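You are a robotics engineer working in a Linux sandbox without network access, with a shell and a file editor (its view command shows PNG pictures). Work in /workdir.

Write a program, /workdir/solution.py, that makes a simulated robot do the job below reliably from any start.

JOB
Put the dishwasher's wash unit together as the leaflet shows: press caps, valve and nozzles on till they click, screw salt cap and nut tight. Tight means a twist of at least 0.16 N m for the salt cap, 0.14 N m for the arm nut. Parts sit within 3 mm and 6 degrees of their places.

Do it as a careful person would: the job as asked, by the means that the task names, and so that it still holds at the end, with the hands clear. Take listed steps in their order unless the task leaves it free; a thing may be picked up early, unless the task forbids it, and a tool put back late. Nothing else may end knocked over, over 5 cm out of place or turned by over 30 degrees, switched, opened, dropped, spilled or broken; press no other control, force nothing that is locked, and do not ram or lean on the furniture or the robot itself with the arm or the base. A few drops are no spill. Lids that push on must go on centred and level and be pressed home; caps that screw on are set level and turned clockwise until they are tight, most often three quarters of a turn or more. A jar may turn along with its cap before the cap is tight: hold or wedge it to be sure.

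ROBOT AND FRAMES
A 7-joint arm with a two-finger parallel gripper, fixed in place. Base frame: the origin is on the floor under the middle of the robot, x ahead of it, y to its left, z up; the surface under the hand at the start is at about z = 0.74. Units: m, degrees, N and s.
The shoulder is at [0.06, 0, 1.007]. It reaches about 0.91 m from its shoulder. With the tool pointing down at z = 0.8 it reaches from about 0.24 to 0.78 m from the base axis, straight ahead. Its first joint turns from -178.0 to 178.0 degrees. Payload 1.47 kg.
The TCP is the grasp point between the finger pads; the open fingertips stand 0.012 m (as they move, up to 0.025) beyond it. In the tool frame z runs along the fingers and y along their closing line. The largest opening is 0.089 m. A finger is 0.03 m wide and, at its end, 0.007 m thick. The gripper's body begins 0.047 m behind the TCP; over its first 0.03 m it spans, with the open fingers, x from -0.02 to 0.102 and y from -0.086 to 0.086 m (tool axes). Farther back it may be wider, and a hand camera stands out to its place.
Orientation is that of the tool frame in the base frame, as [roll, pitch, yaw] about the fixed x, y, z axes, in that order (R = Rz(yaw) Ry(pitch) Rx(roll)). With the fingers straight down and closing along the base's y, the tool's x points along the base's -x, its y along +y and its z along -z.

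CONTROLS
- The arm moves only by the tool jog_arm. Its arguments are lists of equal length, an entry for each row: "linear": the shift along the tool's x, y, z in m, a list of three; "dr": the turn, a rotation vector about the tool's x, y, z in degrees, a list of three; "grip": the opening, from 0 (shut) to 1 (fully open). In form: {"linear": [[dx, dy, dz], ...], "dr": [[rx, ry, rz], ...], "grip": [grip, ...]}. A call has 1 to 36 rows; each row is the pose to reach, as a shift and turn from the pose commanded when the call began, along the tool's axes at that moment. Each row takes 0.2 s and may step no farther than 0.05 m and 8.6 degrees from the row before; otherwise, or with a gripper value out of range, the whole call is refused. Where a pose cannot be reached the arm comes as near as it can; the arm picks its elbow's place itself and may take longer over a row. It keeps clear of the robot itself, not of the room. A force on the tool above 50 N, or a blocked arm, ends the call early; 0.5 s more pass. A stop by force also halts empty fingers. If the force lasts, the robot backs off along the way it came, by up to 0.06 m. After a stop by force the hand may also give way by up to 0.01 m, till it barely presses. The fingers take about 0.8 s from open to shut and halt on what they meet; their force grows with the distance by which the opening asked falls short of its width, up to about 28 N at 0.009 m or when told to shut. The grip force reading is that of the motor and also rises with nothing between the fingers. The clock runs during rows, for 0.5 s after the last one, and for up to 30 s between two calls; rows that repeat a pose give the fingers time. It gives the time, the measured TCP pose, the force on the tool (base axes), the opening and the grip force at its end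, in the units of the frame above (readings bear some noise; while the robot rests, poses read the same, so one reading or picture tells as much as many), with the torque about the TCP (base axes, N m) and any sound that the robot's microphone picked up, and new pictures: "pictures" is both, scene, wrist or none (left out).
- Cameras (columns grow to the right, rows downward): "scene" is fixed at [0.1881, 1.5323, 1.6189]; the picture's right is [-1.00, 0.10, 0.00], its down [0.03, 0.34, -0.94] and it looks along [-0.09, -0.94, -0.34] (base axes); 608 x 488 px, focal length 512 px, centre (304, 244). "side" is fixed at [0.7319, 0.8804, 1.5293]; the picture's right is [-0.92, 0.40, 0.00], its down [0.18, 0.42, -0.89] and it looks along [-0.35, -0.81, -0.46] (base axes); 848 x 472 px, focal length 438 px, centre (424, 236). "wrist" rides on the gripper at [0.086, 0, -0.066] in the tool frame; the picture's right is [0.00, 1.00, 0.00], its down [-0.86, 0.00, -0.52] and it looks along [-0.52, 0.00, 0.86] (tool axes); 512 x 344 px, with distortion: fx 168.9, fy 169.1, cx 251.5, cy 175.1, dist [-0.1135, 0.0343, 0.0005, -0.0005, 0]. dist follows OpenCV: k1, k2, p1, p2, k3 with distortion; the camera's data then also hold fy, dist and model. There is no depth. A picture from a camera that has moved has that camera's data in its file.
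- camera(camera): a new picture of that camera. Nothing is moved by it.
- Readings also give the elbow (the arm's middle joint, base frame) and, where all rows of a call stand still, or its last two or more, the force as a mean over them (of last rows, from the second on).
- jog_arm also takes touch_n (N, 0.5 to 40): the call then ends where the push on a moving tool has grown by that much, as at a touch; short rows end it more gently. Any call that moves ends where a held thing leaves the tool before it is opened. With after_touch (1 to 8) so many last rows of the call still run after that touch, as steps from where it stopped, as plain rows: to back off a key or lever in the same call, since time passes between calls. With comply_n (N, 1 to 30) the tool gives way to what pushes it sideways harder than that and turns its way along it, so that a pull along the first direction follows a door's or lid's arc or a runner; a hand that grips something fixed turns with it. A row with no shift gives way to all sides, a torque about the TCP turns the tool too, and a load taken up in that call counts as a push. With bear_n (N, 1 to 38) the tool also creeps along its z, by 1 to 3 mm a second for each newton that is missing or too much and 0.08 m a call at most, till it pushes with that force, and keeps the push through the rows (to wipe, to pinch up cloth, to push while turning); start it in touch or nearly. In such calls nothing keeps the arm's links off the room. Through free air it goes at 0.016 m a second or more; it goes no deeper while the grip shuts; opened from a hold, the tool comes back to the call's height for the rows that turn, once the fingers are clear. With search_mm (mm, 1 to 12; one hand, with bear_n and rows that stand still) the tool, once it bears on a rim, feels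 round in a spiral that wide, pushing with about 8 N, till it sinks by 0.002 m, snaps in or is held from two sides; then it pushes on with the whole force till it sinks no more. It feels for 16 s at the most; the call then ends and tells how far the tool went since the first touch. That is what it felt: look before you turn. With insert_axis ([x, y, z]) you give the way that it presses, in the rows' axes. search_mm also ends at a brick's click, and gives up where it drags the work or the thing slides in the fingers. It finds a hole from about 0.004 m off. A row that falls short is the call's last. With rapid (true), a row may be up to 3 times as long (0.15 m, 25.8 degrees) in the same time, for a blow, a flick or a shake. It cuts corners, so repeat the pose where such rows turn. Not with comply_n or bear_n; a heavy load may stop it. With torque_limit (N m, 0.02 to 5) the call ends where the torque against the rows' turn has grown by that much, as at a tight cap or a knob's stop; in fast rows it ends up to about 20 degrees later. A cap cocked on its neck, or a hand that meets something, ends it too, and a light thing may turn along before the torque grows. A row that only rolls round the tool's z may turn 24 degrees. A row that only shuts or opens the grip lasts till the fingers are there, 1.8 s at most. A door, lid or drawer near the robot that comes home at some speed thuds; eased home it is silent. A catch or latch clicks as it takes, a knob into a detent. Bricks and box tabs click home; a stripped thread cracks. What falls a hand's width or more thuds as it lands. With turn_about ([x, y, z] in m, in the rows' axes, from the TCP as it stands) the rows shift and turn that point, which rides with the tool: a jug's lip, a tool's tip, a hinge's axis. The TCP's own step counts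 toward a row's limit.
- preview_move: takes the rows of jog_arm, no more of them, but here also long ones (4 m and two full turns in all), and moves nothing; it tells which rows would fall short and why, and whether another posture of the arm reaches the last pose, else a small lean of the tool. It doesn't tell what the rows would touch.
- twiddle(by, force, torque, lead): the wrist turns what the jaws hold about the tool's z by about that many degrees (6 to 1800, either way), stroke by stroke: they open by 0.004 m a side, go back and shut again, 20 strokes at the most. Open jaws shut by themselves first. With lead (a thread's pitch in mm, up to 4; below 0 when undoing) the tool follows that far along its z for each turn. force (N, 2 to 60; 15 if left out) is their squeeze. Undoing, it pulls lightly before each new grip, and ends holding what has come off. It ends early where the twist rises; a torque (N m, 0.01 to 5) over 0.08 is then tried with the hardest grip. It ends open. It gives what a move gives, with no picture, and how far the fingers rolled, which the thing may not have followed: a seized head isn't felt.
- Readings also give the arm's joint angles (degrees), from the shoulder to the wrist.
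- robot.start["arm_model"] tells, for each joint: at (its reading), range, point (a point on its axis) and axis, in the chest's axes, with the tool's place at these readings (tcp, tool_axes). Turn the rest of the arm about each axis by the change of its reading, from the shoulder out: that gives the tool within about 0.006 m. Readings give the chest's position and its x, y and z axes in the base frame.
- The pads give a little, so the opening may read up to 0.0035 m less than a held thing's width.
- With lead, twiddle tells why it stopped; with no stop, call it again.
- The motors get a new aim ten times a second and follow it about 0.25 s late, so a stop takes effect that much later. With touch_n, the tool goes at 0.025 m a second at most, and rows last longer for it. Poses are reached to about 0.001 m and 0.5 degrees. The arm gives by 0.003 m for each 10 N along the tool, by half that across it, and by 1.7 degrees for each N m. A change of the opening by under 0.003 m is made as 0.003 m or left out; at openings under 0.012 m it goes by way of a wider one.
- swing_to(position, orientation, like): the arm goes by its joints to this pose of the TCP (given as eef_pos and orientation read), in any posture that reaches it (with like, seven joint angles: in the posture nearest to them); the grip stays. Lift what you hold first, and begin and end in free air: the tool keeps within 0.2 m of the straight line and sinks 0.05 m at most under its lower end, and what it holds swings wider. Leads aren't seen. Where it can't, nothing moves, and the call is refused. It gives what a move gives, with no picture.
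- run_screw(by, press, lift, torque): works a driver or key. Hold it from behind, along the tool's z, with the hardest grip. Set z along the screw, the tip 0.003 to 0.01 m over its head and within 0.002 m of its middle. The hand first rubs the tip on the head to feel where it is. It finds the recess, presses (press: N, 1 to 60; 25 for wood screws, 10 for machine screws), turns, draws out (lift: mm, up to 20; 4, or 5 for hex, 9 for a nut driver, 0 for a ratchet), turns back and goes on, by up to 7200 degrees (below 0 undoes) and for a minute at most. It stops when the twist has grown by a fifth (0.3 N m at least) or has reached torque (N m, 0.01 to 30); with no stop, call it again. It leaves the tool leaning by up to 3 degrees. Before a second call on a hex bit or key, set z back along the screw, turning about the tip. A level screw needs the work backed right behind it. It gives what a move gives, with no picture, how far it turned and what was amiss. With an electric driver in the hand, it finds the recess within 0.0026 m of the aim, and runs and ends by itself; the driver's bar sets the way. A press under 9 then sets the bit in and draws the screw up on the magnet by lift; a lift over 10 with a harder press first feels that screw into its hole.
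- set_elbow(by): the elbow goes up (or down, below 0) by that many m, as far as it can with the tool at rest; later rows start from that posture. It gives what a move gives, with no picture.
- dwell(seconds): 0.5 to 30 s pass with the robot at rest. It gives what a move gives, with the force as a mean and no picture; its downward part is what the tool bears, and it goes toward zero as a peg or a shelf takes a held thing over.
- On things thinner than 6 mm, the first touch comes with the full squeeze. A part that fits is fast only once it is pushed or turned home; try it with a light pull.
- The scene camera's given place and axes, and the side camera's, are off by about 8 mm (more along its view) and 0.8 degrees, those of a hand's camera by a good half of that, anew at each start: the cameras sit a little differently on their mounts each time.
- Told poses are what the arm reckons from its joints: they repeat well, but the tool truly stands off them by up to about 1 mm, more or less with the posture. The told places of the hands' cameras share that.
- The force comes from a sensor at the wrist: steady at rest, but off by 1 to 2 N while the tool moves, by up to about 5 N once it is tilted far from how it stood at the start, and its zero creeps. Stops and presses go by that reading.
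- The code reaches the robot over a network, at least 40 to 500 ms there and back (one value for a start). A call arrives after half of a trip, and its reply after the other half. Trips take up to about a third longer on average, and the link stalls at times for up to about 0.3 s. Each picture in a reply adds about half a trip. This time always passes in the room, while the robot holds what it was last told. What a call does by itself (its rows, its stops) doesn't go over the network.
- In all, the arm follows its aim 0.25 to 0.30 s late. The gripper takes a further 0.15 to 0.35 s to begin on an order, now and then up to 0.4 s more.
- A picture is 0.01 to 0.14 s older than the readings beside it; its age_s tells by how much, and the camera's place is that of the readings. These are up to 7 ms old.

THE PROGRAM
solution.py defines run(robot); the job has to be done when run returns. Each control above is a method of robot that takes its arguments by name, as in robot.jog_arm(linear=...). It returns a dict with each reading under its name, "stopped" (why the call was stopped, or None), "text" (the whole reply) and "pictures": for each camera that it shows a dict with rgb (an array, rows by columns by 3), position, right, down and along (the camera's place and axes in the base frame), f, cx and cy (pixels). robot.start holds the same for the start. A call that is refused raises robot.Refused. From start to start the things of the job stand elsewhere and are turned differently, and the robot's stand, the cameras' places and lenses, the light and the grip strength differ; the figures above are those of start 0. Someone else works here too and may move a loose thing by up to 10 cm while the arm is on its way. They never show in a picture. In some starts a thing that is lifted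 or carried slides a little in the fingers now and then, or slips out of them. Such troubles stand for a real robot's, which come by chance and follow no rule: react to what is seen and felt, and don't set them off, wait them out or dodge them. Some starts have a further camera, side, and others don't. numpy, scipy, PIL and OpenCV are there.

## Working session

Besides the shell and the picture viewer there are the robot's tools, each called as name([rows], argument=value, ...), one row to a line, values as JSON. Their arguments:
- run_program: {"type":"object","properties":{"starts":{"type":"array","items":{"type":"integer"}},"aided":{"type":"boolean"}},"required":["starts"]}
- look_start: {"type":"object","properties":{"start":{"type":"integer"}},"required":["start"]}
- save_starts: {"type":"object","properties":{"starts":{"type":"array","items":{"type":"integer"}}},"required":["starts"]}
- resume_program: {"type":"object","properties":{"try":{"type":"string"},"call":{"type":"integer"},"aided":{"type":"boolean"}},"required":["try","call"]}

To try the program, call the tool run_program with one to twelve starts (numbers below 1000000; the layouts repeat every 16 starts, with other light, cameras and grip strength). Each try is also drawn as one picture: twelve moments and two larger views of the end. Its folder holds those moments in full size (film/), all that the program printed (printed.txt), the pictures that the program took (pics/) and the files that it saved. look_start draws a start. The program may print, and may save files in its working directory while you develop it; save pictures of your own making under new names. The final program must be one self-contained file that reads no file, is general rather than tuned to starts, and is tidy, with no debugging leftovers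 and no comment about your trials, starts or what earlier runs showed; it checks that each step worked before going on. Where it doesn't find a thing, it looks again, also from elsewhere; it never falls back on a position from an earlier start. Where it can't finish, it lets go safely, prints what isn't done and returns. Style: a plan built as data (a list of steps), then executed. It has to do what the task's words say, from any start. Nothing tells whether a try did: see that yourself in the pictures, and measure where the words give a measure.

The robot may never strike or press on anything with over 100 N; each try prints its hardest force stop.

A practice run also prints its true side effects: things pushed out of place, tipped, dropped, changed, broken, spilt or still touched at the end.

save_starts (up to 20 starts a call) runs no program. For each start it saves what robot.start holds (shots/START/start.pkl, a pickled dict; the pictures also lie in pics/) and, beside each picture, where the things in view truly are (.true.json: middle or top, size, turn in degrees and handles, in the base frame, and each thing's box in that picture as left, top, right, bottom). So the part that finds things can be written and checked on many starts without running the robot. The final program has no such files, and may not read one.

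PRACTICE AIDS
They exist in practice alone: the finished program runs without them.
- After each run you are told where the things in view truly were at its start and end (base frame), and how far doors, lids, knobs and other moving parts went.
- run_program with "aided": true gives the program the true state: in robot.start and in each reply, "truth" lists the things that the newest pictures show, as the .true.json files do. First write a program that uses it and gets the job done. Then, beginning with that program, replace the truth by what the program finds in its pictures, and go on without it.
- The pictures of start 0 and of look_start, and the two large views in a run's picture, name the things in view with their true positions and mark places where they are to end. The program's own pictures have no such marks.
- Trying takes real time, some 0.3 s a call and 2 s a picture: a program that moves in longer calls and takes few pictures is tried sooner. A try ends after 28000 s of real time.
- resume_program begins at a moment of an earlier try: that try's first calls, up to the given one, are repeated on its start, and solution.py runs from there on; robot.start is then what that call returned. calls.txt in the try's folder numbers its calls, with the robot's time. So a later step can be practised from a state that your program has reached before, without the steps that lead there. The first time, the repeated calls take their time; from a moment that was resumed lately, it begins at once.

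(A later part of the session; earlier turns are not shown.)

```bash
cd /workdir && cat src/50_looking* src/60_handling*
```

```text
# --------------------------------------------------------------------------------------------------------- looking

FOUND, STILL_THERE = 0.5, 0.3
LEAFLET_REST = Pose(np.zeros(3), turn([1, 0, 0], 60))
ON_FLOOR = (0.01, 0.01, 0.0005, FIXED, FIXED, 0.1)
IN_PLACE = (0.001, 0.001, 0.002, FIXED, FIXED, 0.03)


def in_view(body, picture, blockers):
    return picture.shows(body.pose(body.shape.face), blockers).mean()


class Looker:
    """Moves the hand about and keeps the bench's record in line with the pictures."""

    def __init__(self, robot):
        self.arm = Arm(robot)
        self.bench = Bench()
        self.mount = Pose(np.zeros(3))
        self.white = np.ones(3)
        self.held = None
        self.load = None

    def picture(self):
        return Picture(self.arm.shoot(), self.mount, self.white)

    def way_to(self, goal, start=None, opening=None):
        hand = hand_shape(self.arm.opening, opening or self.arm.opening)
        return self.bench.room(self.held).route(start or self.arm.aim, goal, hand, self.load)

    def view_from(self, eye, tilt=0, facing=None):
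        """Takes a picture with the camera at about this place."""
        room, hand = self.bench.room(self.held), hand_shape(self.arm.opening)
        outward = azimuth(eye)
        liked = 0 if facing is None else wrap(facing - outward)
        options = []
        for roll in {liked, *range(-120, 121, 40)}:
            for lean in range(tilt, 46, 8):
                for rise in (0, 0.02, 0.05, 0.1):
                    axes = tool_axes(outward + roll, lean)
                    wished = Pose(eye + rise * UP - axes @ CAMERA, axes)
                    pose = drawn_in(wished).moved(-0.001 * level(outward))
                    pose = pose.moved(max(0.23 - apart(pose.p, SHOULDER), 0) * level(azimuth(pose.p)))
                    cost = abs(roll - liked) / 40 + (lean - tilt) / 8 + 100 * rise + 200 * apart(pose.p, wished.p)
                    if within_reach(pose):
                        options.append((cost, pose))
        pose = best_of(options, lambda pose: room.clearance(pose, hand, self.load), enough=0.02, least=0.012)
        if pose is None:
            raise Trouble("there is no room for a look")
        self.arm.move(self.way_to(pose))
        return self.picture()

    def view_afar(self, bearing):
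        return self.view_from(at_height(SHOULDER + 0.55 * level(bearing), 1.13), tilt=25)

    def view_around(self, middle, skew=0):
        """Four pictures that cover a tray's worth of the table."""
        axes = turn(UP, azimuth(middle) + skew)
        return [self.view_from(at_height(middle + axes @ (out, side, 0), 0.99), tilt=20)
                for out, side in ((-0.07, -0.08), (0.08, -0.08), (0.08, 0.08), (-0.07, 0.08))]

    def find_base(self):
        """Looks to both sides of the hand till the base shows."""
        first, pictures = azimuth(self.arm.pose.p), []
        for swings in ((0,), (30,), (-30,), (60,), (-60,), (15, -15), (90, 45), (-45, -90)):
            pictures += [self.view_afar(np.clip(first + swing, -150, 150)) for swing in swings]
            found = search(BASE, pictures, SHOULDER + 0.3 * level(first), 0.7, floor=TABLE_Z, cell=0.004, count=3)
            if found and found[0][0] > FOUND:
                return found[0][1]
        raise Trouble("the base was not found")

    def survey(self, step):
        """Finds the base, calibrates the camera on it, and finds the leaflet, the trays and the parts."""
        self.arm.retreat()
        bench = self.bench = Bench()
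        bench.base = self.find_base()
        middle = bench.base.pose.p
        side = 1 if azimuth(self.arm.pose.p) < azimuth(middle) else -1
        far = [self.view_afar(azimuth(middle) + side * swing) for swing in (-40, -20, 0, 20, 40)]
        self.calibrate(far)
        leaflets = search(LEAFLET, far, middle, 0.6, [bench.base], rest=LEAFLET_REST, floor=TABLE_Z, cell=0.004)
        bench.leaflet = leaflets[0][1] if leaflets and leaflets[0][0] > STILL_THERE else None
        near = [self.view_from(at_height(middle + CAMERA[0] * level(facing), 0.985), facing=facing)
                for facing in azimuth(middle) + np.array([-135, -45, 45, 135])]
        if self.calibrate(far + near) < 0.7:
            raise Trouble("the camera could not be calibrated on the base")
        for score, tray in search(TRAY, far + near, middle, 0.7, bench.fixtures(), floor=TABLE_Z, cell=0.004):
            if score > 0.4 and all(apart(tray.pose.p, other.pose.p) > 0.24 for other in bench.trays):
                bench.trays.append(tray)
        if not bench.trays:
            raise Trouble("no tray was found")
        found = []
        for tray in bench.trays:
            pictures = self.view_around(tray.pose.p)
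            tray.pose = fit(tray, pictures, ON_FLOOR, [bench.base])[0].pose
            found += self.sightings(pictures + near, tray.pose.p)
        self.record(found, FOUND)
        dev_survey(self)  #dev

    def calibrate(self, pictures):
        """Fits the camera's mount on the base, whose grey deck is also the measure of white; returns the match."""
        base, mount, match = calibrate(self.bench.base, pictures, self.mount)
        face = base.pose(BASE.face)
        white = np.median(np.vstack([picture.colours(face)[picture.shows(face)] for picture in pictures]), axis=0)
        tool_z = pictures[0].told.R.T @ pictures[0].tool.R[:, 2]
        self.mount, self.white = mount.moved((base.pose.p[2] - TABLE_Z) * tool_z), white / white.mean()
        self.bench.base.pose = Pose(at_height(base.pose.p, TABLE_Z), base.pose.R)
        for picture in pictures:
            picture.remount(self.mount)
            picture.white = self.white
        return match

    def sightings(self, pictures, middle, floor=TABLE_Z + 0.002):
        """Where the parts that are missing from the record may stand: (score, name, body)."""
        missing = [part.name for part in self.bench.parts if not part.body]
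        return [(score, name, body) for name in dict.fromkeys(missing)
                for score, body in search(KINDS[name].shape, pictures, middle, 0.26, self.bench.fixtures(),
                                          floor=floor, count=3 + missing.count(name))]

    def record(self, sightings, least):
        """Gives the best sightings that stand on a floor and overlap nothing known to the missing parts."""
        bench = self.bench
        for score, name, body in sorted(sightings, key=lambda entry: -entry[0]):
            part = next((part for part in bench.parts if part.name == name and not part.body), None)
            floor = bench.floor_at(body.pose.p)
            if part and score > least and abs(body.pose.p[2] - floor) < 0.012:
                body.pose = Pose(at_height(body.pose.p, floor), body.pose.R)
                if not any(body.overlaps(other) for other in bench.bodies() if other not in bench.trays):
                    part.put(body.pose)
                    log('   record', name, body.pose.p * 1e3, round(score, 2))  #dev

    def look_again(self, middle, least=FOUND, skew=0):
        """Looks at the table round this point, strikes parts that have gone from the record, and finds missing ones."""
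        bench, pictures = self.bench, self.view_around(middle, skew)
        for part in bench.loose():
            if part.body and apart(part.body.pose.p, middle) < 0.22:
                if judge(part.body, pictures, ON_FLOOR, bench.bodies(part))[1] < STILL_THERE:
                    log('   struck', part.name)  #dev
                    part.strike()
        self.record(self.sightings(pictures, middle), least)
        if apart(middle, bench.base.pose.p) < 0.25:
            self.record(self.sightings(pictures, bench.base.pose.p, TABLE_Z + DECK * MM), least)

    def find(self, part):
        """Makes sure that the part is in the record, looking first where it was last seen."""
        places = [part.last_seen, *(tray.pose.p for tray in self.bench.trays), self.bench.base.pose.p]
        for least, skew in ((FOUND, 0), (0.35, 45)):
            for middle in places:
                if not part.body and middle is not None:
                    self.look_again(middle, least, skew)
        if not part.body:
            raise Trouble(f"the {part.name} was not found")

    def look_at(self, part, facing):
        """Measures the part's place from straight above; tells whether it and its neighbours stand as recorded."""
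        bench, place = self.bench, part.body.pose.p
        picture = self.view_from(part.top + 0.11 * UP, facing=facing)
        body, match = locate(part.body, picture, bench.bodies(part))
        score = match * colour_share(body, [picture], bench.bodies(part)) ** 0.5
        log('   nadir', (body.pose.p - place) * 1e3, round(match, 2), round(score, 2))  #dev
        part.put(standing(at_height(body.pose.p, place[2]), body.pose.yaw))
        gone = [part] * bool(score < STILL_THERE)
        for other in bench.loose():
            if other is not part and other.body and apart(other.body.pose.p, place) < 0.15:
                blockers = bench.bodies(other)
                if in_view(other.body, picture, blockers) > 0.9:
                    score = judge(other.body, [picture], ON_FLOOR, blockers)[1]
                    if score < 0.35: log('   neighbour', other.name, round(score, 2))  #dev
                    gone += [other] * bool(score < 0.08)
        for other in gone:
            other.strike()
        if gone:
            self.look_again(place)
        return not gone

    def track_base(self, picture):
        """Corrects the poses of the base and the spray arm from a picture taken over them; tells whether it could."""
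        bench = self.bench
        load = [Body(self.load.shape, picture.tool @ self.load.pose)] if self.load else []
        for reaches in ((4, 3, 2, 1.5, 1.5), (12, 9, 6, 4, 3, 2, 1.5, 1.5)):
            base, match, count = fit(bench.base, [picture], (0.004, 0.004, 0.001, FIXED, FIXED, 0.03),
                                     load + [part.body for part in bench.fitted()], reaches=reaches)
            log('   base', (base.pose.p - bench.base.pose.p) * 1e3, round(wrap(base.pose.yaw - bench.base.pose.yaw), 2), round(match, 2), count)  #dev
            if match > 0.7 and count > 30:
                bench.move_base(base.pose)
                return not bench.part("spray arm").step or self.track_spray_arm(picture, load)
        return False

    def track_spray_arm(self, picture, load):
        """Finds how the spray arm, which spins freely, is turned; its nozzles go along."""
        bench = self.bench
        spray, nozzles = bench.part("spray arm"), [part for part in bench.fitted() if part.step.on]
        drums = tuple(drum(8, 14, 30, part.step.at[0]) for part in nozzles)
        shape = replace(SPRAY_ARM, drums=SPRAY_ARM.drums + drums, outlined=drums)
        blockers = load + [part.body for part in bench.fitted() if part.name == "arm nut"]
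        hub, found = bench.seat(spray.step).p, []
        for yaw in spray.body.pose.yaw + np.array([0, 30, -30, 60, -60, 90]):
            poses = [standing(hub, yaw + change) for change in np.arange(-16, 16, 0.2)]
            body = likeliest(Body(shape, standing(hub, yaw)), picture, poses, blockers)
            found.append(fit(body, [picture], (0.0003, 0.0003, 0.001, FIXED, 0.01, 0.05), blockers, body.pose.R,
                             (2, 1.5, 1.5)))
            if found[-1][1] > 0.6:
                break
        body, match, count = max(found, key=lambda entry: entry[1])
        log('   arm', body.pose.R.T @ (body.pose.p - hub) * 1e3, 'yaw', round(wrap(body.pose.yaw - bench.base.pose.yaw), 2), 'lean', round(body.pose.lean, 1), round(match, 2), count, len(found))  #dev
        if match < 0.4 or count < 20:
            return False
        spray.put(standing(at_height(body.pose.p, hub[2]), body.pose.yaw))
        for part in nozzles:
            part.put(bench.seat(part.step))
        return True

    def look_over_base(self):
        """Brings the base's pose up to date from high above it, wherever it has gone; returns the pictures."""
        bench = self.bench
        pictures = self.view_around(bench.base.pose.p)
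        if not any(map(self.track_base, pictures)):
            found = search(BASE, pictures, bench.base.pose.p, 0.35, floor=TABLE_Z, cell=0.004, count=3)
            if found and found[0][0] > STILL_THERE:
                bench.move_base(found[0][1].pose)
            if not any(map(self.track_base, pictures)):
                raise Trouble("the base was not found")
        return pictures

    def check(self, part):
        """Makes sure that the part shows in its place: from where the hand is, or else from two other sides."""
        for look in range(3):
            facing = azimuth(part.top) + 140 * look - 210
            picture = self.view_from(part.top + 0.12 * UP, facing=facing) if look else self.picture()
            self.track_base(picture)
            body, score = judge(part.body, [picture], IN_PLACE, self.bench.bodies(part))
            log('   check', (body.pose.p - part.body.pose.p) * 1e3, round(wrap(body.pose.yaw - part.body.pose.yaw), 1), round(score, 2))  #dev
            if score > STILL_THERE:
                return
        part.strike()
        raise Trouble(f"the {part.name} does not show in its place")


# -------------------------------------------------------------------------------------------------------- handling

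PLAY = 0.009
TILTS = (0, 5, 10, 15, 20, 26, 32, 40)


def turns_of(kind, pose):
    """The poses in which the part looks the same as in this one."""
    if kind.shape.period:
        return [pose, pose @ standing((0, 0, 0), 180)]
    return [standing(pose.p, azimuth(pose.p) + roll) for roll in range(-150, 151, 15)]


def grasps_of(kind, tilt, hold):
    """The grasps with this tilt, each with its cost."""
    sides = [0] if not kind.shape.period else range(0, 360, 180 // len(kind.widths))
    shifts = [0] if kind.shape.period else [0, 5, -5, 9, -9]
    return [(abs(shift) / 3 + side % 180 / 90, grasp_of(kind, side, tilt, shift * MM, hold))
            for side in sides for shift in shifts]


def stance(room, poses, grasp, liked=0):
    """Of these poses of a part, one that leaves the hand room, with the wrist turned about as liked; or None."""
    hand = hand_shape(grasp.width + PLAY)
    options = [(abs(wrist_turn(pose @ grasp.tool) - liked) / 150, pose) for pose in poses
               if within_reach(pose @ grasp.tool) and within_reach((pose @ grasp.tool).moved(0.025 * UP))]
    return best_of(options, lambda pose: room.shaft(pose @ grasp.tool, hand, 0.04))


class Handler(Looker):
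    """Takes parts up, carries them and puts them down. The load is the held part's body in the tool's frame."""

    in_work = grasp = shown_at = None

    @property
    def load_pose(self):
        return self.arm.pose @ self.load.pose

    def tool_for(self, pose):
        """The tool's pose that puts the held part in this one."""
        return pose @ self.load.pose.inverse()

    def plan_grasp(self, part, place, tilts, hold):
        """A grasp that suits the part both where it is and at the place: (its pose, the grasp), or None."""
        kind, room = part.kind, self.bench.room(part)
        here = [part.body.pose] if kind.shape.period else turns_of(kind, part.body.pose)

        def gap(grasp):
            poses = [stance(room, poses, grasp) for poses in (here, turns_of(kind, place))]
            hand = hand_shape(grasp.width + PLAY)
            return min(room.shaft(pose @ grasp.tool, hand, 0.04) if pose else -1 for pose in poses)

        grasp = best_of([(cost + tilt / 5, grasp) for tilt in tilts for cost, grasp in grasps_of(kind, tilt, hold)], gap)
        return grasp and (stance(room, here, grasp), grasp)

    def pick(self, part, place, tilts, hold):
        """Takes hold of the part so that it can be set at the place; tells whether any grasp suits."""
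        self.in_work = part
        for _ in range(5):
            self.find(part)
            plan = self.plan_grasp(part, place, tilts, hold)
            if not plan:
                return False
            pose, grasp = plan
            if self.look_at(part, facing_of(pose @ grasp.tool)) and apart(pose.p, part.body.pose.p) < 0.003:
                pose = part.body.pose if part.kind.shape.period else Pose(part.body.pose.p, pose.R)
                if self.reach_over(part, pose @ grasp.tool, grasp.width + PLAY):
                    self.close_on(part, pose, grasp)
                    return True
        raise Trouble(f"the {part.name} does not stay in its place")

    def reach_over(self, part, tool, opening):
        """Brings the open fingers just over the part; tells whether it still stands there."""
        high = drawn_in(tool.moved(0.05 * UP))
        low = drawn_in(Pose(at_height(tool.p, part.top[2] + 0.032), tool.R))
        self.arm.move(self.way_to(high, opening=opening) + line(high, low), opening)
        body, match = locate(part.body, self.picture(), self.bench.bodies(part))
        log('   hover', (body.pose.p - part.body.pose.p) * 1e3, round(match, 2))  #dev
        return match > STILL_THERE and apart(body.pose.p, part.body.pose.p) < 0.003

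    def close_on(self, part, pose, grasp):
        arm, tool = self.arm, pose @ grasp.tool
        if arm.touch(tool, 0.004, force=4):
            raise Trouble(f"the fingers met something beside the {part.name}")
        arm.set_opening(0)
        if abs(arm.opening - grasp.width) > 0.003:
            raise Trouble(f"the fingers did not close on the {part.name}")
        pitch = twist_between(tool, arm.pose)[1][1]
        in_hand = Pose(arm.pose.local(pose.p) * (1, 0, 1), turn([0, 1, 0], -pitch) @ grasp.tool.R.T)
        log('   in hand', arm.pose.local(pose.p) * 1e3, 'roll', round(wrist_turn(tool)), 'tilt', round(180 - tool.lean))  #dev
        self.held, self.grasp, self.load = part, grasp, Body(part.kind.shape, in_hand)
        self.shown_at = self.see_load(self.picture())

    def holds(self):
        return self.held and abs(self.arm.opening - self.grasp.width) < 0.004

    def see_load(self, picture):
        """How far the held part shows from where it should, across the camera's view of it."""
        middle = np.array([0, 0, self.held.kind.top * MM / 2])
        body = Body(self.load.shape, picture.tool @ self.load.pose)
        side = picture.tool.R[:, 1]
        across = unit(np.cross(side, body.pose(middle) - picture.camera.p))
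        axes = np.column_stack([across, side, np.cross(across, side)])
        seen, match, count = fit(body, [picture], (0.005, 0.0003, 0.0003, 0.005, 0.05, 0.005), axes=axes)
        log('   seen', round((seen.pose(middle) - body.pose(middle)) @ across * 1e3, 2), twist_between(body.pose, seen.pose)[1].round(1), round(match, 2), count)  #dev
        return (seen.pose(middle) - body.pose(middle)) @ across

    def carry_over(self, pose, height):
        """Carries the held part to this height over the pose."""
        lift = upward(self.arm.aim, 0.04)
        self.arm.move(lift + self.way_to(drawn_in(self.tool_for(pose).moved(height * UP)), lift[-1]))

    def draw_clear(self):
        """Draws the held part up out of what guides it; tells whether it came under a light pull."""
        arm, room = self.arm, self.bench.room(self.held)
        for height in np.arange(0, 0.1, 0.005):
            if Body(self.load.shape, self.load_pose.moved(height * UP)).gap_to(room.points) > 0.002:
                break
        self.unload()
        came = not height or not arm.follow(upward(arm.aim, height, 0.002), touch_n=5)
        if came:
            self.held.turned = 0
        return came

    def unload(self):
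        if np.linalg.norm(self.arm.force) > 2.5:
            self.arm.bear(0)

    def let_go(self):
        """Opens the fingers; the part is recorded where it was held."""
        self.unload()
        self.held.put(standing(self.load_pose.p, self.load_pose.yaw))
        self.held = self.load = None
        self.arm.set_opening(self.grasp.width + PLAY)

    def rise(self, height=0.045):
        self.arm.move(upward(self.arm.aim, height))

    def put_down(self, spot):
        arm, part = self.arm, self.held
        spot = stance(self.bench.room(part), turns_of(part.kind, spot), self.grasp)
        if not spot:
            raise Trouble(f"there is no room to put the {part.name} down")
        self.carry_over(spot, 0.02)
        near, deep = (self.tool_for(spot).moved(height * UP) for height in (0.004, -0.01))
        arm.follow(line(arm.aim, near, 0.004) + line(near, deep, 0.0012), touch_n=3)
        self.let_go()
        part.put(spot)
        self.rise()

    def shift(self, part):
        """Sets the part down where the hand can take it as it likes; tells whether it could be taken."""
        spot, kind = self.bench.free_spot(part), part.kind
        deeper = 6 * (len(kind.shape.outlined) < 2)
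        if not self.pick(part, spot, TILTS, min(kind.top - 4, kind.hold + deeper)):
            return False
        self.put_down(spot)
        return True

    def make_room(self, part):
        """Shifts the part, or else one of its neighbours."""
        near = [other for other in self.bench.loose() if other.body and apart(other.top, part.top) < 0.15]
        near.sort(key=lambda other: (other is not part, other.body.gap_to(part.body.skin)))
        if not any(other.body and self.shift(other) for other in near[:4]):
            raise Trouble(f"the {part.name} cannot be reached")

    def free_hand(self):
        """Whatever has happened: leaves the hand empty and clear of things."""
        if self.holds():
            try:
                if self.draw_clear():
                    return self.put_down(self.bench.free_spot(self.held))
            except Trouble:
                if self.holds():
                    self.arm.touch(Pose(at_height(self.arm.aim.p, TABLE_Z), self.arm.aim.R), 0.003)
        if self.holds():
            self.let_go()
        elif self.held:
            self.held.put(self.load_pose)
            self.held.strike()
            self.held = self.load = None
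        self.arm.set_opening(self.arm.opening + PLAY * (self.arm.grip == 0))
        self.rise()
```

```bash
cd /workdir && cat src/70_fitting* dev/exp.py dev/rec.py
```

```text
# --------------------------------------------------------------------------------------------------------- fitting

ATTEMPTS = 5
STIRS = ((0.8, 5), (1.4, 4), (0.7, 7), (2.0, 4), (2.6, 4), (0.7, 12))
SPOTS = [np.zeros(3)] + [r * MM * level(a) for r, count in ((1.3, 4), (2.4, 8)) for a in np.arange(count) * 360 / count]
PUSHES = (12, 19, 26, 32, 38, 43)


class Fitter(Handler):
    """Carries out the plan's steps: sets parts on their seats and makes them fast."""

    @property
    def height(self):
        """The height of the held part's foot over the deck, in mm."""
        return (self.load_pose.p[2] - TABLE_Z) / MM - DECK

    def seat_poses(self, part, step, grasp):
        """The part's poses on its seat over which the arm can also hover."""
        hover = (max(step.entry, step.over) + 13 - step.home) * MM * UP
        return [pose for pose in turns_of(part.kind, self.bench.seat(step))
                if within_reach((pose @ grasp.tool).moved(hover))]

    def seat_tilts(self, part, step):
        """The least tilts of the tool at which the part can be set on its seat."""
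        room = self.bench.room(part)
        for index, tilt in enumerate(TILTS):
            if any(stance(room, self.seat_poses(part, step, grasp), grasp)
                   for _, grasp in grasps_of(part.kind, tilt, part.kind.hold)):
                return TILTS[index:index + 1 + (index > 0)]
        raise Trouble(f"the seat of the {part.name} cannot be reached")

    def choose(self, step):
        """Of the loose parts that suit the step: one that is on its seat already, or else the one with most room."""
        bench = self.bench

        def worth(part):
            if not part.body:
                return -1
            return part.body.gap_to(bench.room(part).points) + (apart(part.top, bench.seat(step).p) < 0.005)

        return max((part for part in bench.loose() if part.name == step.part), key=worth)

    def fetch(self, part, step):
        """Takes hold of the part in a grasp that suits its seat; tells whether it is caught on that seat already."""
        for _ in range(4):
            if not self.pick(part, self.bench.seat(step), self.seat_tilts(part, step), part.kind.hold):
                self.make_room(part)
            elif apart(part.top, self.bench.seat(step).p) > 0.005:
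                return False
            elif self.draw_clear():
                self.put_down(self.bench.free_spot(part))
            else:
                return True
        raise Trouble(f"the {part.name} cannot be taken")

    def hover(self, step):
        """Holds the part over its seat and looks at both; returns the seat as it shows, turned as suits the hand."""
        bench, part = self.bench, self.held
        for _ in range(3):
            place = bench.seat(step).p
            inward = wrap(heading(bench.base.pose.p - place) - azimuth(place))
            liked = 150 if step.pitch else inward if step.on else 0
            seat = stance(bench.room(part), self.seat_poses(part, step, self.grasp), self.grasp, liked)
            if not seat:
                raise Trouble(f"there is no room to fit the {part.name}")
            self.carry_over(seat, (max(step.entry, step.over) + 12 - step.home) * MM)
            picture = self.picture()
            if not self.holds() or abs(self.see_load(picture) - self.shown_at) > 0.0016:
                raise Trouble(f"the {part.name} has slid in the fingers")
            if not self.track_base(picture):
                raise Trouble("the base is not where it was")
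            seen = bench.seat(step)
            if apart(seen.p, seat.p) < 0.005:
                return standing(seen.p, seat.yaw + wrap(seen.yaw - seat.yaw, 180) * bool(part.kind.shape.period))
        raise Trouble(f"the seat of the {part.name} does not stay in its place")

    def set_on(self, step):
        """Fetches the step's part and brings it to rest on its seat, still held; returns it."""
        part = self.in_work = self.choose(step)
        caught = self.fetch(part, step)
        if step.rest < step.entry:
            self.work_in(step, self.load_pose if caught else self.descend(step, self.hover(step)))
        elif not caught:
            self.plug_in(step)
        return part

    def descend(self, step, seat):
        """Lines the part up over its guide, coming from the side both times to even out the joints' play; lowers it."""
        above = self.tool_for(Pose(over_deck(seat.p, step.entry + 2.5), seat.R))
        centred = Pose(at_height(above.p, self.arm.aim.p[2]), above.R)
        rows = [above.moved(0.0015 * level(azimuth(above.p) + 90))] * 2 + [above] * 2
        self.arm.move([centred] + line(centred, rows[0]) + rows[1:3])
        log('   over', (self.load_pose.p - seat.p)[:2] * 1e3, round(self.height, 1))  #dev
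        self.lower(step, rows)
        log('   down', (self.load_pose.p - seat.p)[:2] * 1e3, round(self.height, 1), 'F', self.arm.force)  #dev
        return seat

    def lower(self, step, rows):
        """After these rows, lowers the part till it meets something: slowly at its entry and at its rest."""
        rows = list(rows)
        for height, stride in ((step.entry - 2.5, 0.0008), (step.rest + 3, 0.0045), (step.rest - 5, 0.0012)):
            drop = (rows[-1] @ self.load.pose).p[2] - over_deck(rows[-1].p, height)[2]
            rows += line(rows[-1], rows[-1].moved(-drop * UP), stride) if drop > 0 else []
        if not self.arm.follow(rows, touch_n=3):
            raise Trouble(f"the {self.held.name} met no seat")

    def work_in(self, step, seat):
        """Where the part catches on its way to its rest, stirs it under a light push till it goes on."""
        lowest, stirs = step.entry, list(STIRS)
        while self.height > step.rest + 1.2:
            if self.height < lowest - 0.7:
                seat, lowest, stirs = Pose(self.load_pose.p, seat.R), self.height, list(STIRS)
            if not stirs:
                raise Trouble(f"the {step.part} does not go onto its seat")
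            before = self.height
            self.stir(seat, *stirs.pop(0))
            log('   stirred', len(STIRS) - len(stirs), (self.load_pose.p - self.bench.seat(step).p)[:2] * 1e3, round(self.height, 1), 'F', self.arm.force)  #dev
            if step.rest + 1.2 < self.height < before - 0.7:
                self.arm.bear(1)
                self.lower(step, [self.arm.aim])
                log('   lowered', (self.load_pose.p - self.bench.seat(step).p)[:2] * 1e3, round(self.height, 1), 'F', self.arm.force)  #dev

    def stir(self, seat, radius, push):
        """Bears on the part and moves it round the seat's middle by this radius (mm), twisting it to and fro."""
        arm, room, hand = self.arm, self.bench.room(self.held), hand_shape(self.grasp.width)
        middle = at_height(seat.p, self.load_pose.p[2])
        tool = self.tool_for(Pose(middle, seat.R))
        clear = all(within_reach(pose) and room.clearance(pose, hand) > 0.001
                    for pose in (tool.turned(UP, twist, middle) for twist in (-10, 10)))
        twist = 10 if clear and not self.load.shape.period else 1.2
        rows = [tool.turned(UP, twist * np.sin(k * np.pi / 4), middle)
                .moved(push * give(middle) + radius * MM * min(1, k / 4, (20 - k) / 3) * level(30 * k))
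                for k in range(21)]
        arm.follow(line(arm.aim, rows[0], 0.002) + rows[:1])
        arm.follow(rows[1:], touch_n=6)

    def plug_in(self, step):
        """Feels for the mouth of a push fit, spot by spot, and pushes the part in as far as the fingers' hold allows."""
        arm, clicks = self.arm, self.arm.clicks
        spots = SPOTS
        if dev_miss(self, step): spots = [2.4 * MM * level(np.random.default_rng(int(arm.reply['time'])).uniform(0, 360))] + SPOTS  #dev
        for spot in spots:
            seat = self.hover(step)
            log('   spot', spot[:2] * 1e3, spot @ self.bench.seat(step).R[:, :2] * 1e3)  #dev
            self.descend(step, seat.moved(spot))
            if dev_caught(self, step, seat, clicks) or not self.draw_clear():  #dev
                break
        else:
            raise Trouble(f"the {step.part} does not go onto its seat")
        for push in (16, 21):
            if arm.clicks == clicks:
                arm.bear(push)
                log('   push', push, (self.load_pose.p - seat.p)[:2] * 1e3, 'd', round(step.entry - self.height, 1), 'F', arm.force)  #dev

    def leave(self, part, step):
        """Records the part as fitted, takes the hand away and looks at the result."""
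        part.put(self.bench.seat(step))
        part.step = step
        self.rise()
        self.check(part)

    def lay(self, step):
        part = self.set_on(step)
        self.let_go()
        self.leave(part, step)

    def press(self, step):
        clicks = self.arm.clicks
        part = self.set_on(step)
        self.let_go()
        if self.arm.clicks == clicks:
            self.press_home(part, step)
        self.leave(part, step)

    def press_home(self, part, step):
        """Presses on the part's top with the shut fingers, harder and harder, till it clicks."""
        arm, clicks, axes = self.arm, self.arm.clicks, self.arm.aim.R
        low_edge = 0.013 * axes[:, 0] * (axes[2, 0] > 0.03)
        on_top = Pose(over_deck(part.top, step.home + part.kind.top) + low_edge - fingertip(0) * axes[:, 2], axes)
        arm.move(line(arm.aim, on_top.moved((step.rest - step.home + 6) * MM * UP)))
        arm.set_opening(0)
        if not arm.touch(on_top.moved(-0.005 * UP), 0.0015):
            raise Trouble(f"the {part.name} is not on its seat")
        log('   top met', (arm.pose.p - on_top.p) * 1e3)  #dev
        at_home = arm.pose.p[2] < on_top.p[2] + 0.0007
        for push in PUSHES:
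            if arm.clicks == clicks:
                arm.bear(push)
                log('   press', push, 'F', arm.force, 'at', (arm.pose.p - on_top.p) * 1e3)  #dev
        arm.bear(0)
        if arm.clicks == clicks and not at_home:
            raise Trouble(f"the {part.name} does not click home")

    def screw(self, step):
        part = self.set_on(step)
        needed = 360 * (step.rest - step.home) / step.pitch
        if not self.wind(step, needed + 720 - part.turned):
            raise Trouble(f"the {part.name} does not take its thread")
        if part.turned < needed / 2:
            self.wind(step, -part.turned - 60)
            raise Trouble(f"the {part.name} is cocked on its thread")
        self.tighten(step)
        self.let_go()
        self.leave(part, step)

    def sweep(self, start, axis, stride, most):
        """Rows that turn the hand about the upright axis, clockwise by the stride each, as far as there is room."""
        room, hand, rows = self.bench.room(self.held), hand_shape(self.grasp.width + PLAY), []
        while len(rows) < min(35, most / abs(stride)):
            pose = start.turned(UP, -stride * (len(rows) + 1), axis)
            if not within_reach(pose) or wrist_turn(pose) * np.sign(stride) < -140 or room.clearance(pose, hand) < 0.002:
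                break
            rows.append(pose)
        return rows

    def regrip(self, axis, stride, most):
        """Opens the fingers, turns the hand about the held part's axis, and shuts them again."""
        arm = self.arm
        free = self.tool_for(standing(axis, self.load_pose.yaw))
        arm.follow([free])
        arm.set_opening(self.grasp.width + PLAY)
        arm.move([free] + self.sweep(free, axis, stride, most))
        arm.set_opening(0)
        if not self.holds():
            raise Trouble(f"the {self.held.name} has left its seat")

    def wind(self, step, degrees):
        """Turns the held part clockwise along its thread, stroke by stroke; tells whether a rising twist ended it."""
        arm, part, stride = self.arm, self.held, 8 * np.sign(degrees)
        axis, goal, lead = self.load_pose.p, part.turned + degrees, -step.pitch * MM / 360 * UP
        for _ in range(40):
            began = self.tool_for(standing(axis, self.load_pose.yaw))
            rows = [pose.moved(2 * give(axis) + lead * stride * (k + 1))
                    for k, pose in enumerate(self.sweep(began, axis, stride, abs(goal - part.turned)))]
            stop = rows and arm.follow(rows, torque_limit=0.1 if degrees > 0 else 0.5)
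            turned = wrap(facing_of(began) - facing_of(arm.pose) - 20 * stride) + 20 * stride
            part.turned += turned
            axis = axis + lead * turned + 0.00012 * arm.force * (1, 1, 0)
            log('   stroke', len(rows), round(part.turned), 'F', arm.force, 'T', round(arm.twist, 3), 'axis', (axis - self.bench.seat(step).p) * 1e3, 'h', round(self.height, 1))  #dev
            if stop and degrees > 0 and max(self.nudge(axis) for _ in range(2)) > 0.1:
                return True
            if (goal - part.turned) * np.sign(degrees) < 8:
                break
            self.regrip(axis, -stride, abs(goal - part.turned) + 8)
        return False

    def nudge(self, axis):
        """Turns the held part on by a little; returns the twist that this takes."""
        self.arm.follow([self.arm.aim.turned(UP, -degrees, axis) for degrees in (1.2, 2.4, 2.4)])
        log('   nudge', 'F', self.arm.force, 'T', round(self.arm.twist, 3), round(facing_of(self.arm.pose), 1))  #dev
        return self.arm.twist

    def tighten(self, step):
        """Turns on till the twist, measured against that of the open hand, is safely over the step's torque."""
        arm, axis = self.arm, self.load_pose.p
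        for _ in range(4):
            for _ in range(10):
                if arm.twist < step.torque + 0.07:
                    self.nudge(axis)
            loaded = arm.twist
            self.unload()
            arm.set_opening(self.grasp.width + PLAY)
            log('   tight', round(loaded - arm.twist, 3))  #dev
            if loaded - arm.twist > step.torque + 0.04:
                return
            self.regrip(axis, -8, 32)
        raise Trouble(f"the {step.part} does not get tight")

    def align(self, step):
        """Turns the spray arm, which spins freely, till it lies along the base."""
        arm, bench, part = self.arm, self.bench, self.bench.part(step.part)
        for _ in range(4):
            hub = part.body.pose.p
            facing = azimuth(hub) + wrap(part.body.pose.yaw + 90 - azimuth(hub), 180)
            if not self.track_base(self.view_from(over_deck(hub, 190), facing=facing)):
                raise Trouble("the base is not where it was")
            askew = wrap(part.body.pose.yaw - bench.base.pose.yaw, 180)
            if abs(askew) < 0.8:
                return
            holds = [part.body.pose @ Pose(np.array([x, 0, 5]) * MM - fingertip(0.026) * axes[:, 2], axes)
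                     for x in (-93, 93, -61, 61) for axes in (tool_axes(0), tool_axes(180))]
            options = [(abs(wrist_turn(tool)) / 150 - apart(tool.p, hub) / 0.03, tool) for tool in holds
                       if all(within_reach(pose.moved(0.045 * UP)) for pose in (tool, tool.turned(UP, -askew, hub)))]
            room = Room([bench.base, *filter(None, [bench.leaflet])])
            tool = best_of(options, lambda tool: min(room.clearance(tool.turned(UP, -k * askew, hub), hand_shape(0.044))
                                                     for k in (0, 0.5, 1)))
            if not tool:
                raise Trouble("the spray arm cannot be reached")
            arm.move(self.way_to(tool.moved(0.045 * UP), opening=0.044), 0.044)
            if arm.touch(tool, 0.004, force=4):
                raise Trouble("the fingers met something beside the spray arm")
            arm.set_opening(0)
            arm.follow([tool.turned(UP, -k * askew, hub) for k in np.linspace(0, 1, int(abs(askew) / 2) + 3)], touch_n=8)
            arm.set_opening(0.044)
            self.rise()
            part.put(standing(hub, part.body.pose.yaw - askew))
        raise Trouble("the spray arm does not stay along the base")

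    def inspect(self, step):
        """Looks the finished unit over, and fits anew what has left its place."""
        bench, pictures = self.bench, self.look_over_base()
        for part in bench.fitted():
            blockers, own_step = bench.bodies(part), part.step
            if max(in_view(part.body, picture, blockers) for picture in pictures) > 0.6:
                score = judge(part.body, pictures, IN_PLACE, blockers)[1]
                log('   inspect', part.name, round(score, 2))  #dev
                if score < STILL_THERE:
                    try:
                        self.check(part)
                    except Trouble:
                        self.perform(own_step)
        self.arm.retreat()

    def perform(self, step):
        """Carries the step out; after a mishap, frees the hand, looks anew and tries again."""
        for attempt in range(ATTEMPTS):
            try:
                if attempt:
                    self.recover(step)
                return getattr(self, step.action)(step)
            except Trouble as trouble:
                log('   TROUBLE', trouble)  #dev
                mishap = trouble
        raise mishap

    def recover(self, step):
        self.free_hand()
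        if step.action != "survey":
            self.arm.retreat()
            self.look_over_base()
            if self.in_work and self.in_work.last_seen is not None:
                self.look_again(self.in_work.last_seen)


def run(robot):
    fitter = Fitter(robot)
    for index, step in enumerate(PLAN):
        log('=====', step, step.at)  #dev
        try:
            fitter.perform(step)
        except Trouble as trouble:
            log('   GIVEN UP')  #dev
            if step.part not in ('', 'feed tower', 'bearing ring', 'spray arm', 'arm nut'): fitter.free_hand(); continue  #dev
            print(f"Stopped: {trouble}. Not done: {'; '.join(map(str, PLAN[index:]))}.")
            try:
                fitter.free_hand()
                fitter.arm.retreat()
            except Trouble as trouble:
                print(f"The hand could not be taken clear: {trouble}.")
            return
    print("The wash unit is put together.")


def dev_survey(s):
    bench = s.bench
    _pk.dump((s.mount.p, s.mount.R, s.white), open('cal.pkl', 'wb'))
    log('base', bench.base.pose.p * 1e3, bench.base.pose.yaw, 'leaflet', bench.leaflet and bench.leaflet.pose.p * 1e3, 'missing', [p.name for p in bench.parts if not p.body])
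    f = lambda x: x and (x.pose.p, x.pose.R)
    _pk.dump(dict(base=f(bench.base), leaflet=f(bench.leaflet), trays=[f(t) for t in bench.trays], parts=[f(p.body) for p in bench.parts]), open('bench.pkl', 'wb'))

_missed = set()
def dev_miss(s, step):
    odd = int(abs(s.arm.robot.start['eef_pos'][0]) * 1e4) % 2
    if step in _missed: return False
    _missed.add(step)
    return (step.at[0] > 0) == bool(odd) if step.on else odd

def dev_caught(s, step, seat, clicks):
    arm = s.arm
    along = s.bench.seat(step).R[:, 0]
    def note(tag): log('   X', tag, (s.load_pose.p - seat.p) @ s.bench.seat(step).R[:, :2] * 1e3, 'd', round(step.entry - s.height, 1), 'F', arm.force @ s.bench.seat(step).R)
    note('touch')
    for push in (6, 11):
        arm.bear(push); note(f'push{push}')
        if arm.clicks > clicks: return True
        arm.bear(0.5); note('eased')
        depth = step.entry - s.height
        mid, F = arm.aim, []
        for k in (1, -1):
            arm.follow([mid.moved(k * 0.001 * along)] + [mid.moved(k * 0.0015 * along)] * 3); note(f'side{k}'); F.append(arm.force @ along)
        arm.follow([mid] * 2)
        log('   X stiffness', push, round(F[1] - F[0], 1), 'depth', round(depth, 1))
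        if push == 11 and (F[1] - F[0] > 2.5 and depth > 0.5 or depth > 2.5): return True
    return False


import pickle as _pk, time as _time
np.set_printoptions(precision=2, suppress=True, linewidth=200)
_LOG = open('log.txt', 'w', buffering=1)
def log(*a): print(*a, file=_LOG)
class _Rec:
    def __init__(s, r):
        s._r = r; s.start = r.start; s.Refused = r.Refused; s.n = 0; s.pics = 0; s.last = r.start
    def __getattr__(s, name):
        f = getattr(s._r, name)
        def g(**kw):
            s.n += 1
            try: o = f(**kw)
            except s._r.Refused as e:
                log(f'  #{s.n} {name} REFUSED {e}'); raise
            if name == 'camera':
                _pk.dump({**s.last, 'pictures': o['pictures']}, open(f'p{s.n:04d}.pkl', 'wb')); log(f'  #{s.n} picture'); return o
            if name == 'preview_move': return o
            s.last = o
            opts = {k: (np.round(v, 2).tolist() if not isinstance(v, str) else v) for k, v in kw.items() if k not in ('linear', 'dr', 'grip')}
            known = ('time', 'eef_pos', 'orientation', 'wrist_force', 'wrist_torque', 'grip_width', 'grip_force', 'joint angles', 'elbow', 'chest', 'joints allow', 'mean force')
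            extra = [l for l in o['text'].split('\n') if l.strip() and not l.startswith(known)]
            log(f"  #{s.n} t{o['time']:.0f} {name[:7]} {len(kw.get('grip', []))} {opts or ''} p{np.round(np.array(o['eef_pos'])*1e3,1).tolist()} F{np.round(o['wrist_force'],1).tolist()} Tz{o['wrist_torque'][2]:.2f} w{o['grip_width']*1e3:.1f}/{o['grip_force']:.0f} j3,7 {o['joint angles'][2]:.0f},{o['joint angles'][6]:.0f}", *extra)
            return o
        return g
_run = run
def run(robot):
    t = _time.time(); r = _Rec(robot)
    try: _run(r)
    except Exception:
        import traceback; log(traceback.format_exc()); print(traceback.format_exc()[-600:])
    log('real', round(_time.time() - t), 'cpu', round(_time.process_time()), 'calls', r.n)
```

```bash
cd /workdir && cat src/10_shapes*
```

```text
# ------------------------------------------------------------------------------------------------------ shapes

def circle(r, z, x=0, y=0, outside=0):
    """An edge on an upward face; outside is +1 where it is brighter outside, -1 where darker, 0 where unknown."""
    a = np.linspace(0, 2 * np.pi, int(np.clip(2.5 * r, 16, 48)), endpoint=False)
    points = np.c_[x + r * np.cos(a), y + r * np.sin(a), z + 0 * a]
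    return points * MM, np.c_[np.sin(a), -np.cos(a), 0 * a], np.full(len(a), outside)


def polygon(corners, z, outside=0, spacing=5, trim=2):
    """Straight edges on an upward face, the corners given clockwise."""
    points, tangents = [], []
    for a, b in zip(corners, corners[1:] + corners[:1]):
        a, b = np.array([*a, z], float), np.array([*b, z], float)
        length = np.linalg.norm(b - a)
        along = np.linspace(trim, length - trim, max(2, int(length / spacing)))
        points.append(a + along[:, None] * unit(b - a))
        tangents.append(np.tile(unit(b - a), (len(along), 1)))
    points = np.vstack(points)
    return points * MM, np.vstack(tangents), np.full(len(points), outside)


def rectangle(length, width, z, x=0, y=0, **style):
    a, b = length / 2, width / 2
    return polygon([(x - a, y + b), (x + a, y + b), (x + a, y - b), (x - a, y - b)], z, **style)


def drum(r, z0, z1, x=0, y=0):
    return np.array([r, z0, z1, x, y]) * MM


def block(length, width, z0, z1, x=0, y=0):
    """A box as its middle and its half sizes."""
    return np.array([[x, y, (z0 + z1) / 2], [length / 2, width / 2, (z1 - z0) / 2]]) * MM


@dataclass(frozen=True, eq=False)
class Shape:
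    """A thing in its own frame, z up from its foot.

    Drums and blocks are its solids. The edges on its upward faces, the rims and sides of the outlined drums and
    the sides of the rods show in pictures, and from close by the details too; so does its colour, at the points
    of face but not at those of ground."""
    drums: tuple = ()
    blocks: tuple = ()
    edges: tuple = ()
    details: tuple = ()
    outlined: tuple = ()
    rods: tuple = ()
    colour: str = "grey"
    face: np.ndarray = None
    ground: np.ndarray = None
    period: float = 0

    def outline(self, eye):
        """The points, tangents and brightness signs of the edges that show from the eye."""
        edges = self.edges + (self.details if np.linalg.norm(eye) < 0.18 else ())
        found = [[column[eye[2] > edge[0][:, 2]] for column in edge] for edge in edges]
        for r, z0, z1, x, y in self.outlined:
            for z, outward in ((z1, 1), (z0, -1)):
                points, tangents, signs = circle(r / MM, z / MM, x / MM, y / MM)
                in_front = ((eye - points) * (points - [x, y, z])).sum(1) > 0
                shown = in_front | (outward * (eye[2] - z) > 0)
                found.append((points[shown], tangents[shown], signs[shown]))
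        for r, z0, z1, x, y in self.outlined + self.rods:
            distance = apart(eye, (x, y))
            if distance > 1.5 * r:
                heights = np.linspace(z0, z1, int((z1 - z0) / 0.003) + 2)[1:-1, None]
                for side in (1, -1):
                    rim = r * level(heading(eye - [x, y, 0]) + side * np.degrees(np.arccos(r / distance)))
                    found.append((rim + [x, y, 0] + heights * UP, np.tile(UP, (len(heights), 1)),
                                  np.zeros(len(heights))))
        return [np.concatenate(column) for column in zip(*found)]

    def hides(self, eye, points, margin):
        """Which points lie behind its solids, these grown by the margin, as seen from the eye."""
        rays = points - eye + 1e-9
        spans = []
        for r, z0, z1, x, y in self.drums:
            a, b = (rays[:, :2] ** 2).sum(1), rays[:, :2] @ (eye[:2] - [x, y])
            square = b * b - a * (apart(eye, (x, y)) ** 2 - (r + margin) ** 2)
            root = np.sqrt(np.maximum(square, 0))
            ends = (np.array([[z0 - margin], [z1 + margin]]) - eye[2]) / rays[:, 2]
            spans.append((np.maximum((-b - root) / a, ends.min(0)), np.minimum((-b + root) / a, ends.max(0))))
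        for middle, half in self.blocks:
            ends = (np.array([middle - half - margin, middle + half + margin])[:, None] - eye) / rays
            spans.append((ends.min(0).max(1), ends.max(0).min(1)))
        hidden = np.zeros(len(points), bool)
        for enter, leave in spans:
            hidden |= (enter < leave) & (enter < 1) & (leave > 0)
        return hidden

    def distance(self, points):
        """How far the points are from its solids; below 0 inside."""
        nearest = np.full(points.shape[:-1], np.inf)
        outside = [np.stack([np.hypot(points[..., 0] - x, points[..., 1] - y) - r,
                             abs(points[..., 2] - (z0 + z1) / 2) - (z1 - z0) / 2], -1)
                   for r, z0, z1, x, y in self.drums]
        outside += [abs(points - middle) - half for middle, half in self.blocks]
        for d in outside:
            nearest = np.minimum(nearest, np.linalg.norm(np.maximum(d, 0), axis=-1) + np.minimum(d.max(-1), 0))
        return nearest

    @cached_property
    def skin(self):
        """Points spread over the tops and sides of its solids."""
        points = []
        for r, z0, z1, x, y in self.drums:
            points += [circle(k * r / MM, z / MM, x / MM, y / MM)[0][::int(1 / k)]
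                       for z in np.linspace(z0, z1, int((z1 - z0) / 0.01) + 2) for k in (1, 0.4)]
        for middle, half in self.blocks:
            spacing = 0.006 if np.median(half) < 0.1 else 0.012
            axes = [np.linspace(-h, h, int(2 * h / spacing) + 2) for h in half]
            grid = np.stack(np.meshgrid(*axes), -1).reshape(-1, 3)
            points.append(middle + grid[(abs(grid[:, :2]) == half[:2]).any(1) | (grid[:, 2] == half[2])])
        return np.vstack(points)


def round_shape(colour, r, height, hole=0, chamfer=0, under=(), rings=()):
    """A drum with a hole or spot in its top, perhaps chamfered, perhaps standing on a wider one."""
    walls = (drum(r, under[0][2] / MM if under else 0, height - chamfer), *under)
    crown = (drum(r - chamfer, height - chamfer, height),) if chamfer else ()
    mouth = (circle(hole, height, outside=1),) if hole else ()
    edges = rings + (mouth if hole > 2 else ())
    details = (mouth if hole <= 2 else ()) + ((circle(r - chamfer, height),) if chamfer else ())
    face = np.vstack([circle(hole + k * (r - hole), height)[0] for k in (0.3, 0.5, 0.7)])
    ground = circle(walls[-1][0] / MM + 5, 0)[0]
    return Shape(drums=crown + walls, outlined=walls, edges=edges, details=details, colour=colour, face=face,
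                 ground=ground)


def patch(xs, ys, z):
    return np.array([(x, y, z) for x in xs for y in ys]) * MM


DECK, BASE_SIZE = 40, (280, 190)
DRAIN, SOCKET, FLOAT_POST, SALT_NECK = (-94, 52), (-32, 60), (30, 60), (96, 52)
FILTER_WELL, RECESS, SPINDLE = (-88, -50), (72, -52), (0, 0)
WELLS = ((DRAIN, 20.5, 23.5, 10.2), (SOCKET, 8.3, 11.5, 8.1), (SALT_NECK, 16.9, 20.5, 13.2),
         (FILTER_WELL, 27.3, 30.5, 12.2))
SPIGOTS = (-109, -77, -45, 45, 77, 109)

BASE = Shape(
    blocks=(block(*BASE_SIZE, 0, DECK), block(16, 20, 12, 28, -94, 105), block(16, 20, 12, 28, 94, 105)),
    drums=(drum(5, DECK, DECK + 80), drum(4, DECK, DECK + 34, *FLOAT_POST), drum(3, DECK, DECK + 19, *DRAIN),
           *(drum(outer, DECK, DECK + rim, *at) for at, _, outer, rim in WELLS)),
    edges=(*(circle(inner, DECK + rim, *at, outside=1) for at, inner, _, rim in WELLS),
           rectangle(88, 36, DECK + 0.2, *RECESS, outside=1),
           rectangle(266.5, 176.5, DECK + 0.4, outside=-1, trim=10)),
    rods=(drum(5, DECK + 10, DECK + 58),),
    face=patch(range(-120, 130, 10), (-12, 12, 22), DECK), period=360)
LEAFLET = Shape(blocks=(block(420, 297, -3, 0, 0, 148.5),), edges=(rectangle(420, 297, 0, 0, 148.5, spacing=10),),
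                colour="paper", face=patch(range(-200, 210, 10), (4, 8), 0), period=360)
TRAY_FLOOR, TRAY_SIZE = 4, (308, 248)
TRAY = Shape(blocks=(*(block(308, 5, 0, 12, 0, y) for y in (-121.5, 121.5)),
                     *(block(5, 248, 0, 12, x, 0) for x in (-151.5, 151.5))),
             edges=(rectangle(308, 248, 12, spacing=8, trim=12),),
             colour="teal", face=patch(range(-140, 141, 20), (-110, -100, 100, 110), 12), period=180)
SIEVE = Shape(blocks=(block(100, 48, 0, 2), block(30, 11, 2, 22)), edges=(rectangle(100, 48, 2, spacing=3),),
              colour="paper", face=patch((-45, -37, -29, 29, 37, 45), range(-18, 19, 6), 2),
              ground=rectangle(112, 60, 0)[0], period=180)
SPRAY_ARM = Shape(
    blocks=(block(240, 22, 0, 14), block(140, 28, 0, 14)),
    drums=(drum(18, 0, 14), *(drum(4, 14, 22, x) for x in SPIGOTS)),
    edges=(circle(5.4, 14, outside=1), *(circle(3.8, 22, x, outside=-1) for x in SPIGOTS),
           polygon([(-120, 10.5), (0, 15.5), (120, 10.5), (120, -10.5), (0, -15.5), (-120, -10.5)], 14, trim=6)),
    rods=tuple(drum(4, 14, 22, x) for x in SPIGOTS),
    face=patch((-95, -90, -63, -58, -30, -20, 20, 30, 58, 63, 90, 95), (-6, 0, 6), 14),
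    ground=rectangle(252, 48, 0, spacing=10)[0], period=180)


@dataclass(frozen=True, eq=False)
class Kind:
    """A kind of part: its shape, its top, how far below the top the fingers reach, and its width across y and x."""
    shape: Shape
    top: float
    hold: float
    widths: tuple


KINDS = {
    "salt strainer": Kind(round_shape("green", 16, 26, rings=(circle(13.3, 26, outside=1),)), 26, 10, (32,)),
    "float": Kind(round_shape("white", 13, 20, hole=4.1), 20, 15, (26,)),
    "drain rotor": Kind(round_shape("yellow", 7, 25, hole=2.9, under=(drum(18, 0, 2),)), 25, 11, (14,)),
    "salt cap": Kind(round_shape("black", 26, 31, chamfer=1.9), 31, 13, (51,)),
    "float cap": Kind(round_shape("green", 8, 15, chamfer=1.9), 15, 11, (16,)),
    "drain cover": Kind(round_shape("white", 28, 30.5), 31, 20, (56,)),
    "fine filter": Kind(round_shape("grey", 26.6, 32, hole=23.2), 32, 16, (53,)),
    "check valve": Kind(round_shape("red", 8, 26, hole=3.3, chamfer=1.9), 26, 14, (16,)),
    "sump sieve": Kind(SIEVE, 22, 15, (11, 30)),
    "coarse filter": Kind(round_shape("blue", 7, 46, under=(drum(22.3, 0, 30),), rings=(circle(19.6, 30, outside=1),)),
                          46, 12, (14,)),
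    "feed tower": Kind(round_shape("black", 15, 42, hole=5.9), 42, 16, (30,)),
    "bearing ring": Kind(round_shape("red", 13, 10, hole=5.9), 10, 8, (26,)),
    "spray arm": Kind(SPRAY_ARM, 14, 11, (36,)),
    "arm nut": Kind(round_shape("grey", 14, 18, chamfer=1.9), 18, 13, (28,)),
    "blue nozzle": Kind(round_shape("blue", 8, 18, hole=1.4, chamfer=1.9), 18, 13, (16,)),
    "orange nozzle": Kind(round_shape("orange", 8, 18, hole=1.4, chamfer=1.9), 18, 13, (16,)),
}


# -------------------------------------------------------------------------------------------------------- the plan

@dataclass(frozen=True, eq=False)
class Step:
    """What is done, with which part, and the part's place on the base or on the part named by on.

    The heights are those of its foot over the deck: it passes over what it is to cover, meets its guide at entry,
    comes to rest there under a light push, and ends at home. A screw has a pitch and is tight at the torque."""
    action: str
    part: str = ""
    at: tuple = None
    on: str = ""
    over: float = 0
    entry: float = 0
    rest: float = 0
    home: float = 0
    pitch: float = 0
    torque: float = 0

    def __str__(self):
        return f"{self.action} the {self.part or 'wash unit'}"


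PLAN = [
    Step("survey"),
    Step("lay", "salt strainer", SALT_NECK, entry=13.2),
    Step("lay", "float", FLOAT_POST, entry=33.7),
    Step("lay", "drain rotor", DRAIN, entry=19),
    Step("screw", "salt cap", SALT_NECK, over=26, entry=14, rest=6.9, home=1, pitch=4, torque=0.16),
    Step("press", "float cap", FLOAT_POST, entry=33.7, rest=27.2, home=25.9),
    Step("press", "drain cover", DRAIN, over=25, entry=11, rest=1.3),
    Step("lay", "fine filter", FILTER_WELL, entry=12.2),
    Step("press", "check valve", SOCKET, entry=8.4, rest=8.4),
    Step("lay", "sump sieve", RECESS, entry=5.2),
    Step("lay", "coarse filter", FILTER_WELL, entry=32, rest=2.6, home=2.6),
    Step("lay", "feed tower", SPINDLE, entry=80),
    Step("lay", "bearing ring", SPINDLE, entry=80, rest=42, home=42),
    Step("lay", "spray arm", SPINDLE, entry=80, rest=52, home=52),
    Step("screw", "arm nut", SPINDLE, entry=80, rest=76.5, home=69.1, pitch=1.25, torque=0.14),
    *(Step("press", f"{colour} nozzle", (side * x, 0), on="spray arm", entry=74.2, rest=74.2, home=66)
      for colour, x in (("blue", 45), ("blue", 77), ("orange", 109)) for side in (-1, 1)),
    Step("align", "spray arm"),
    Step("inspect"),
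]
```

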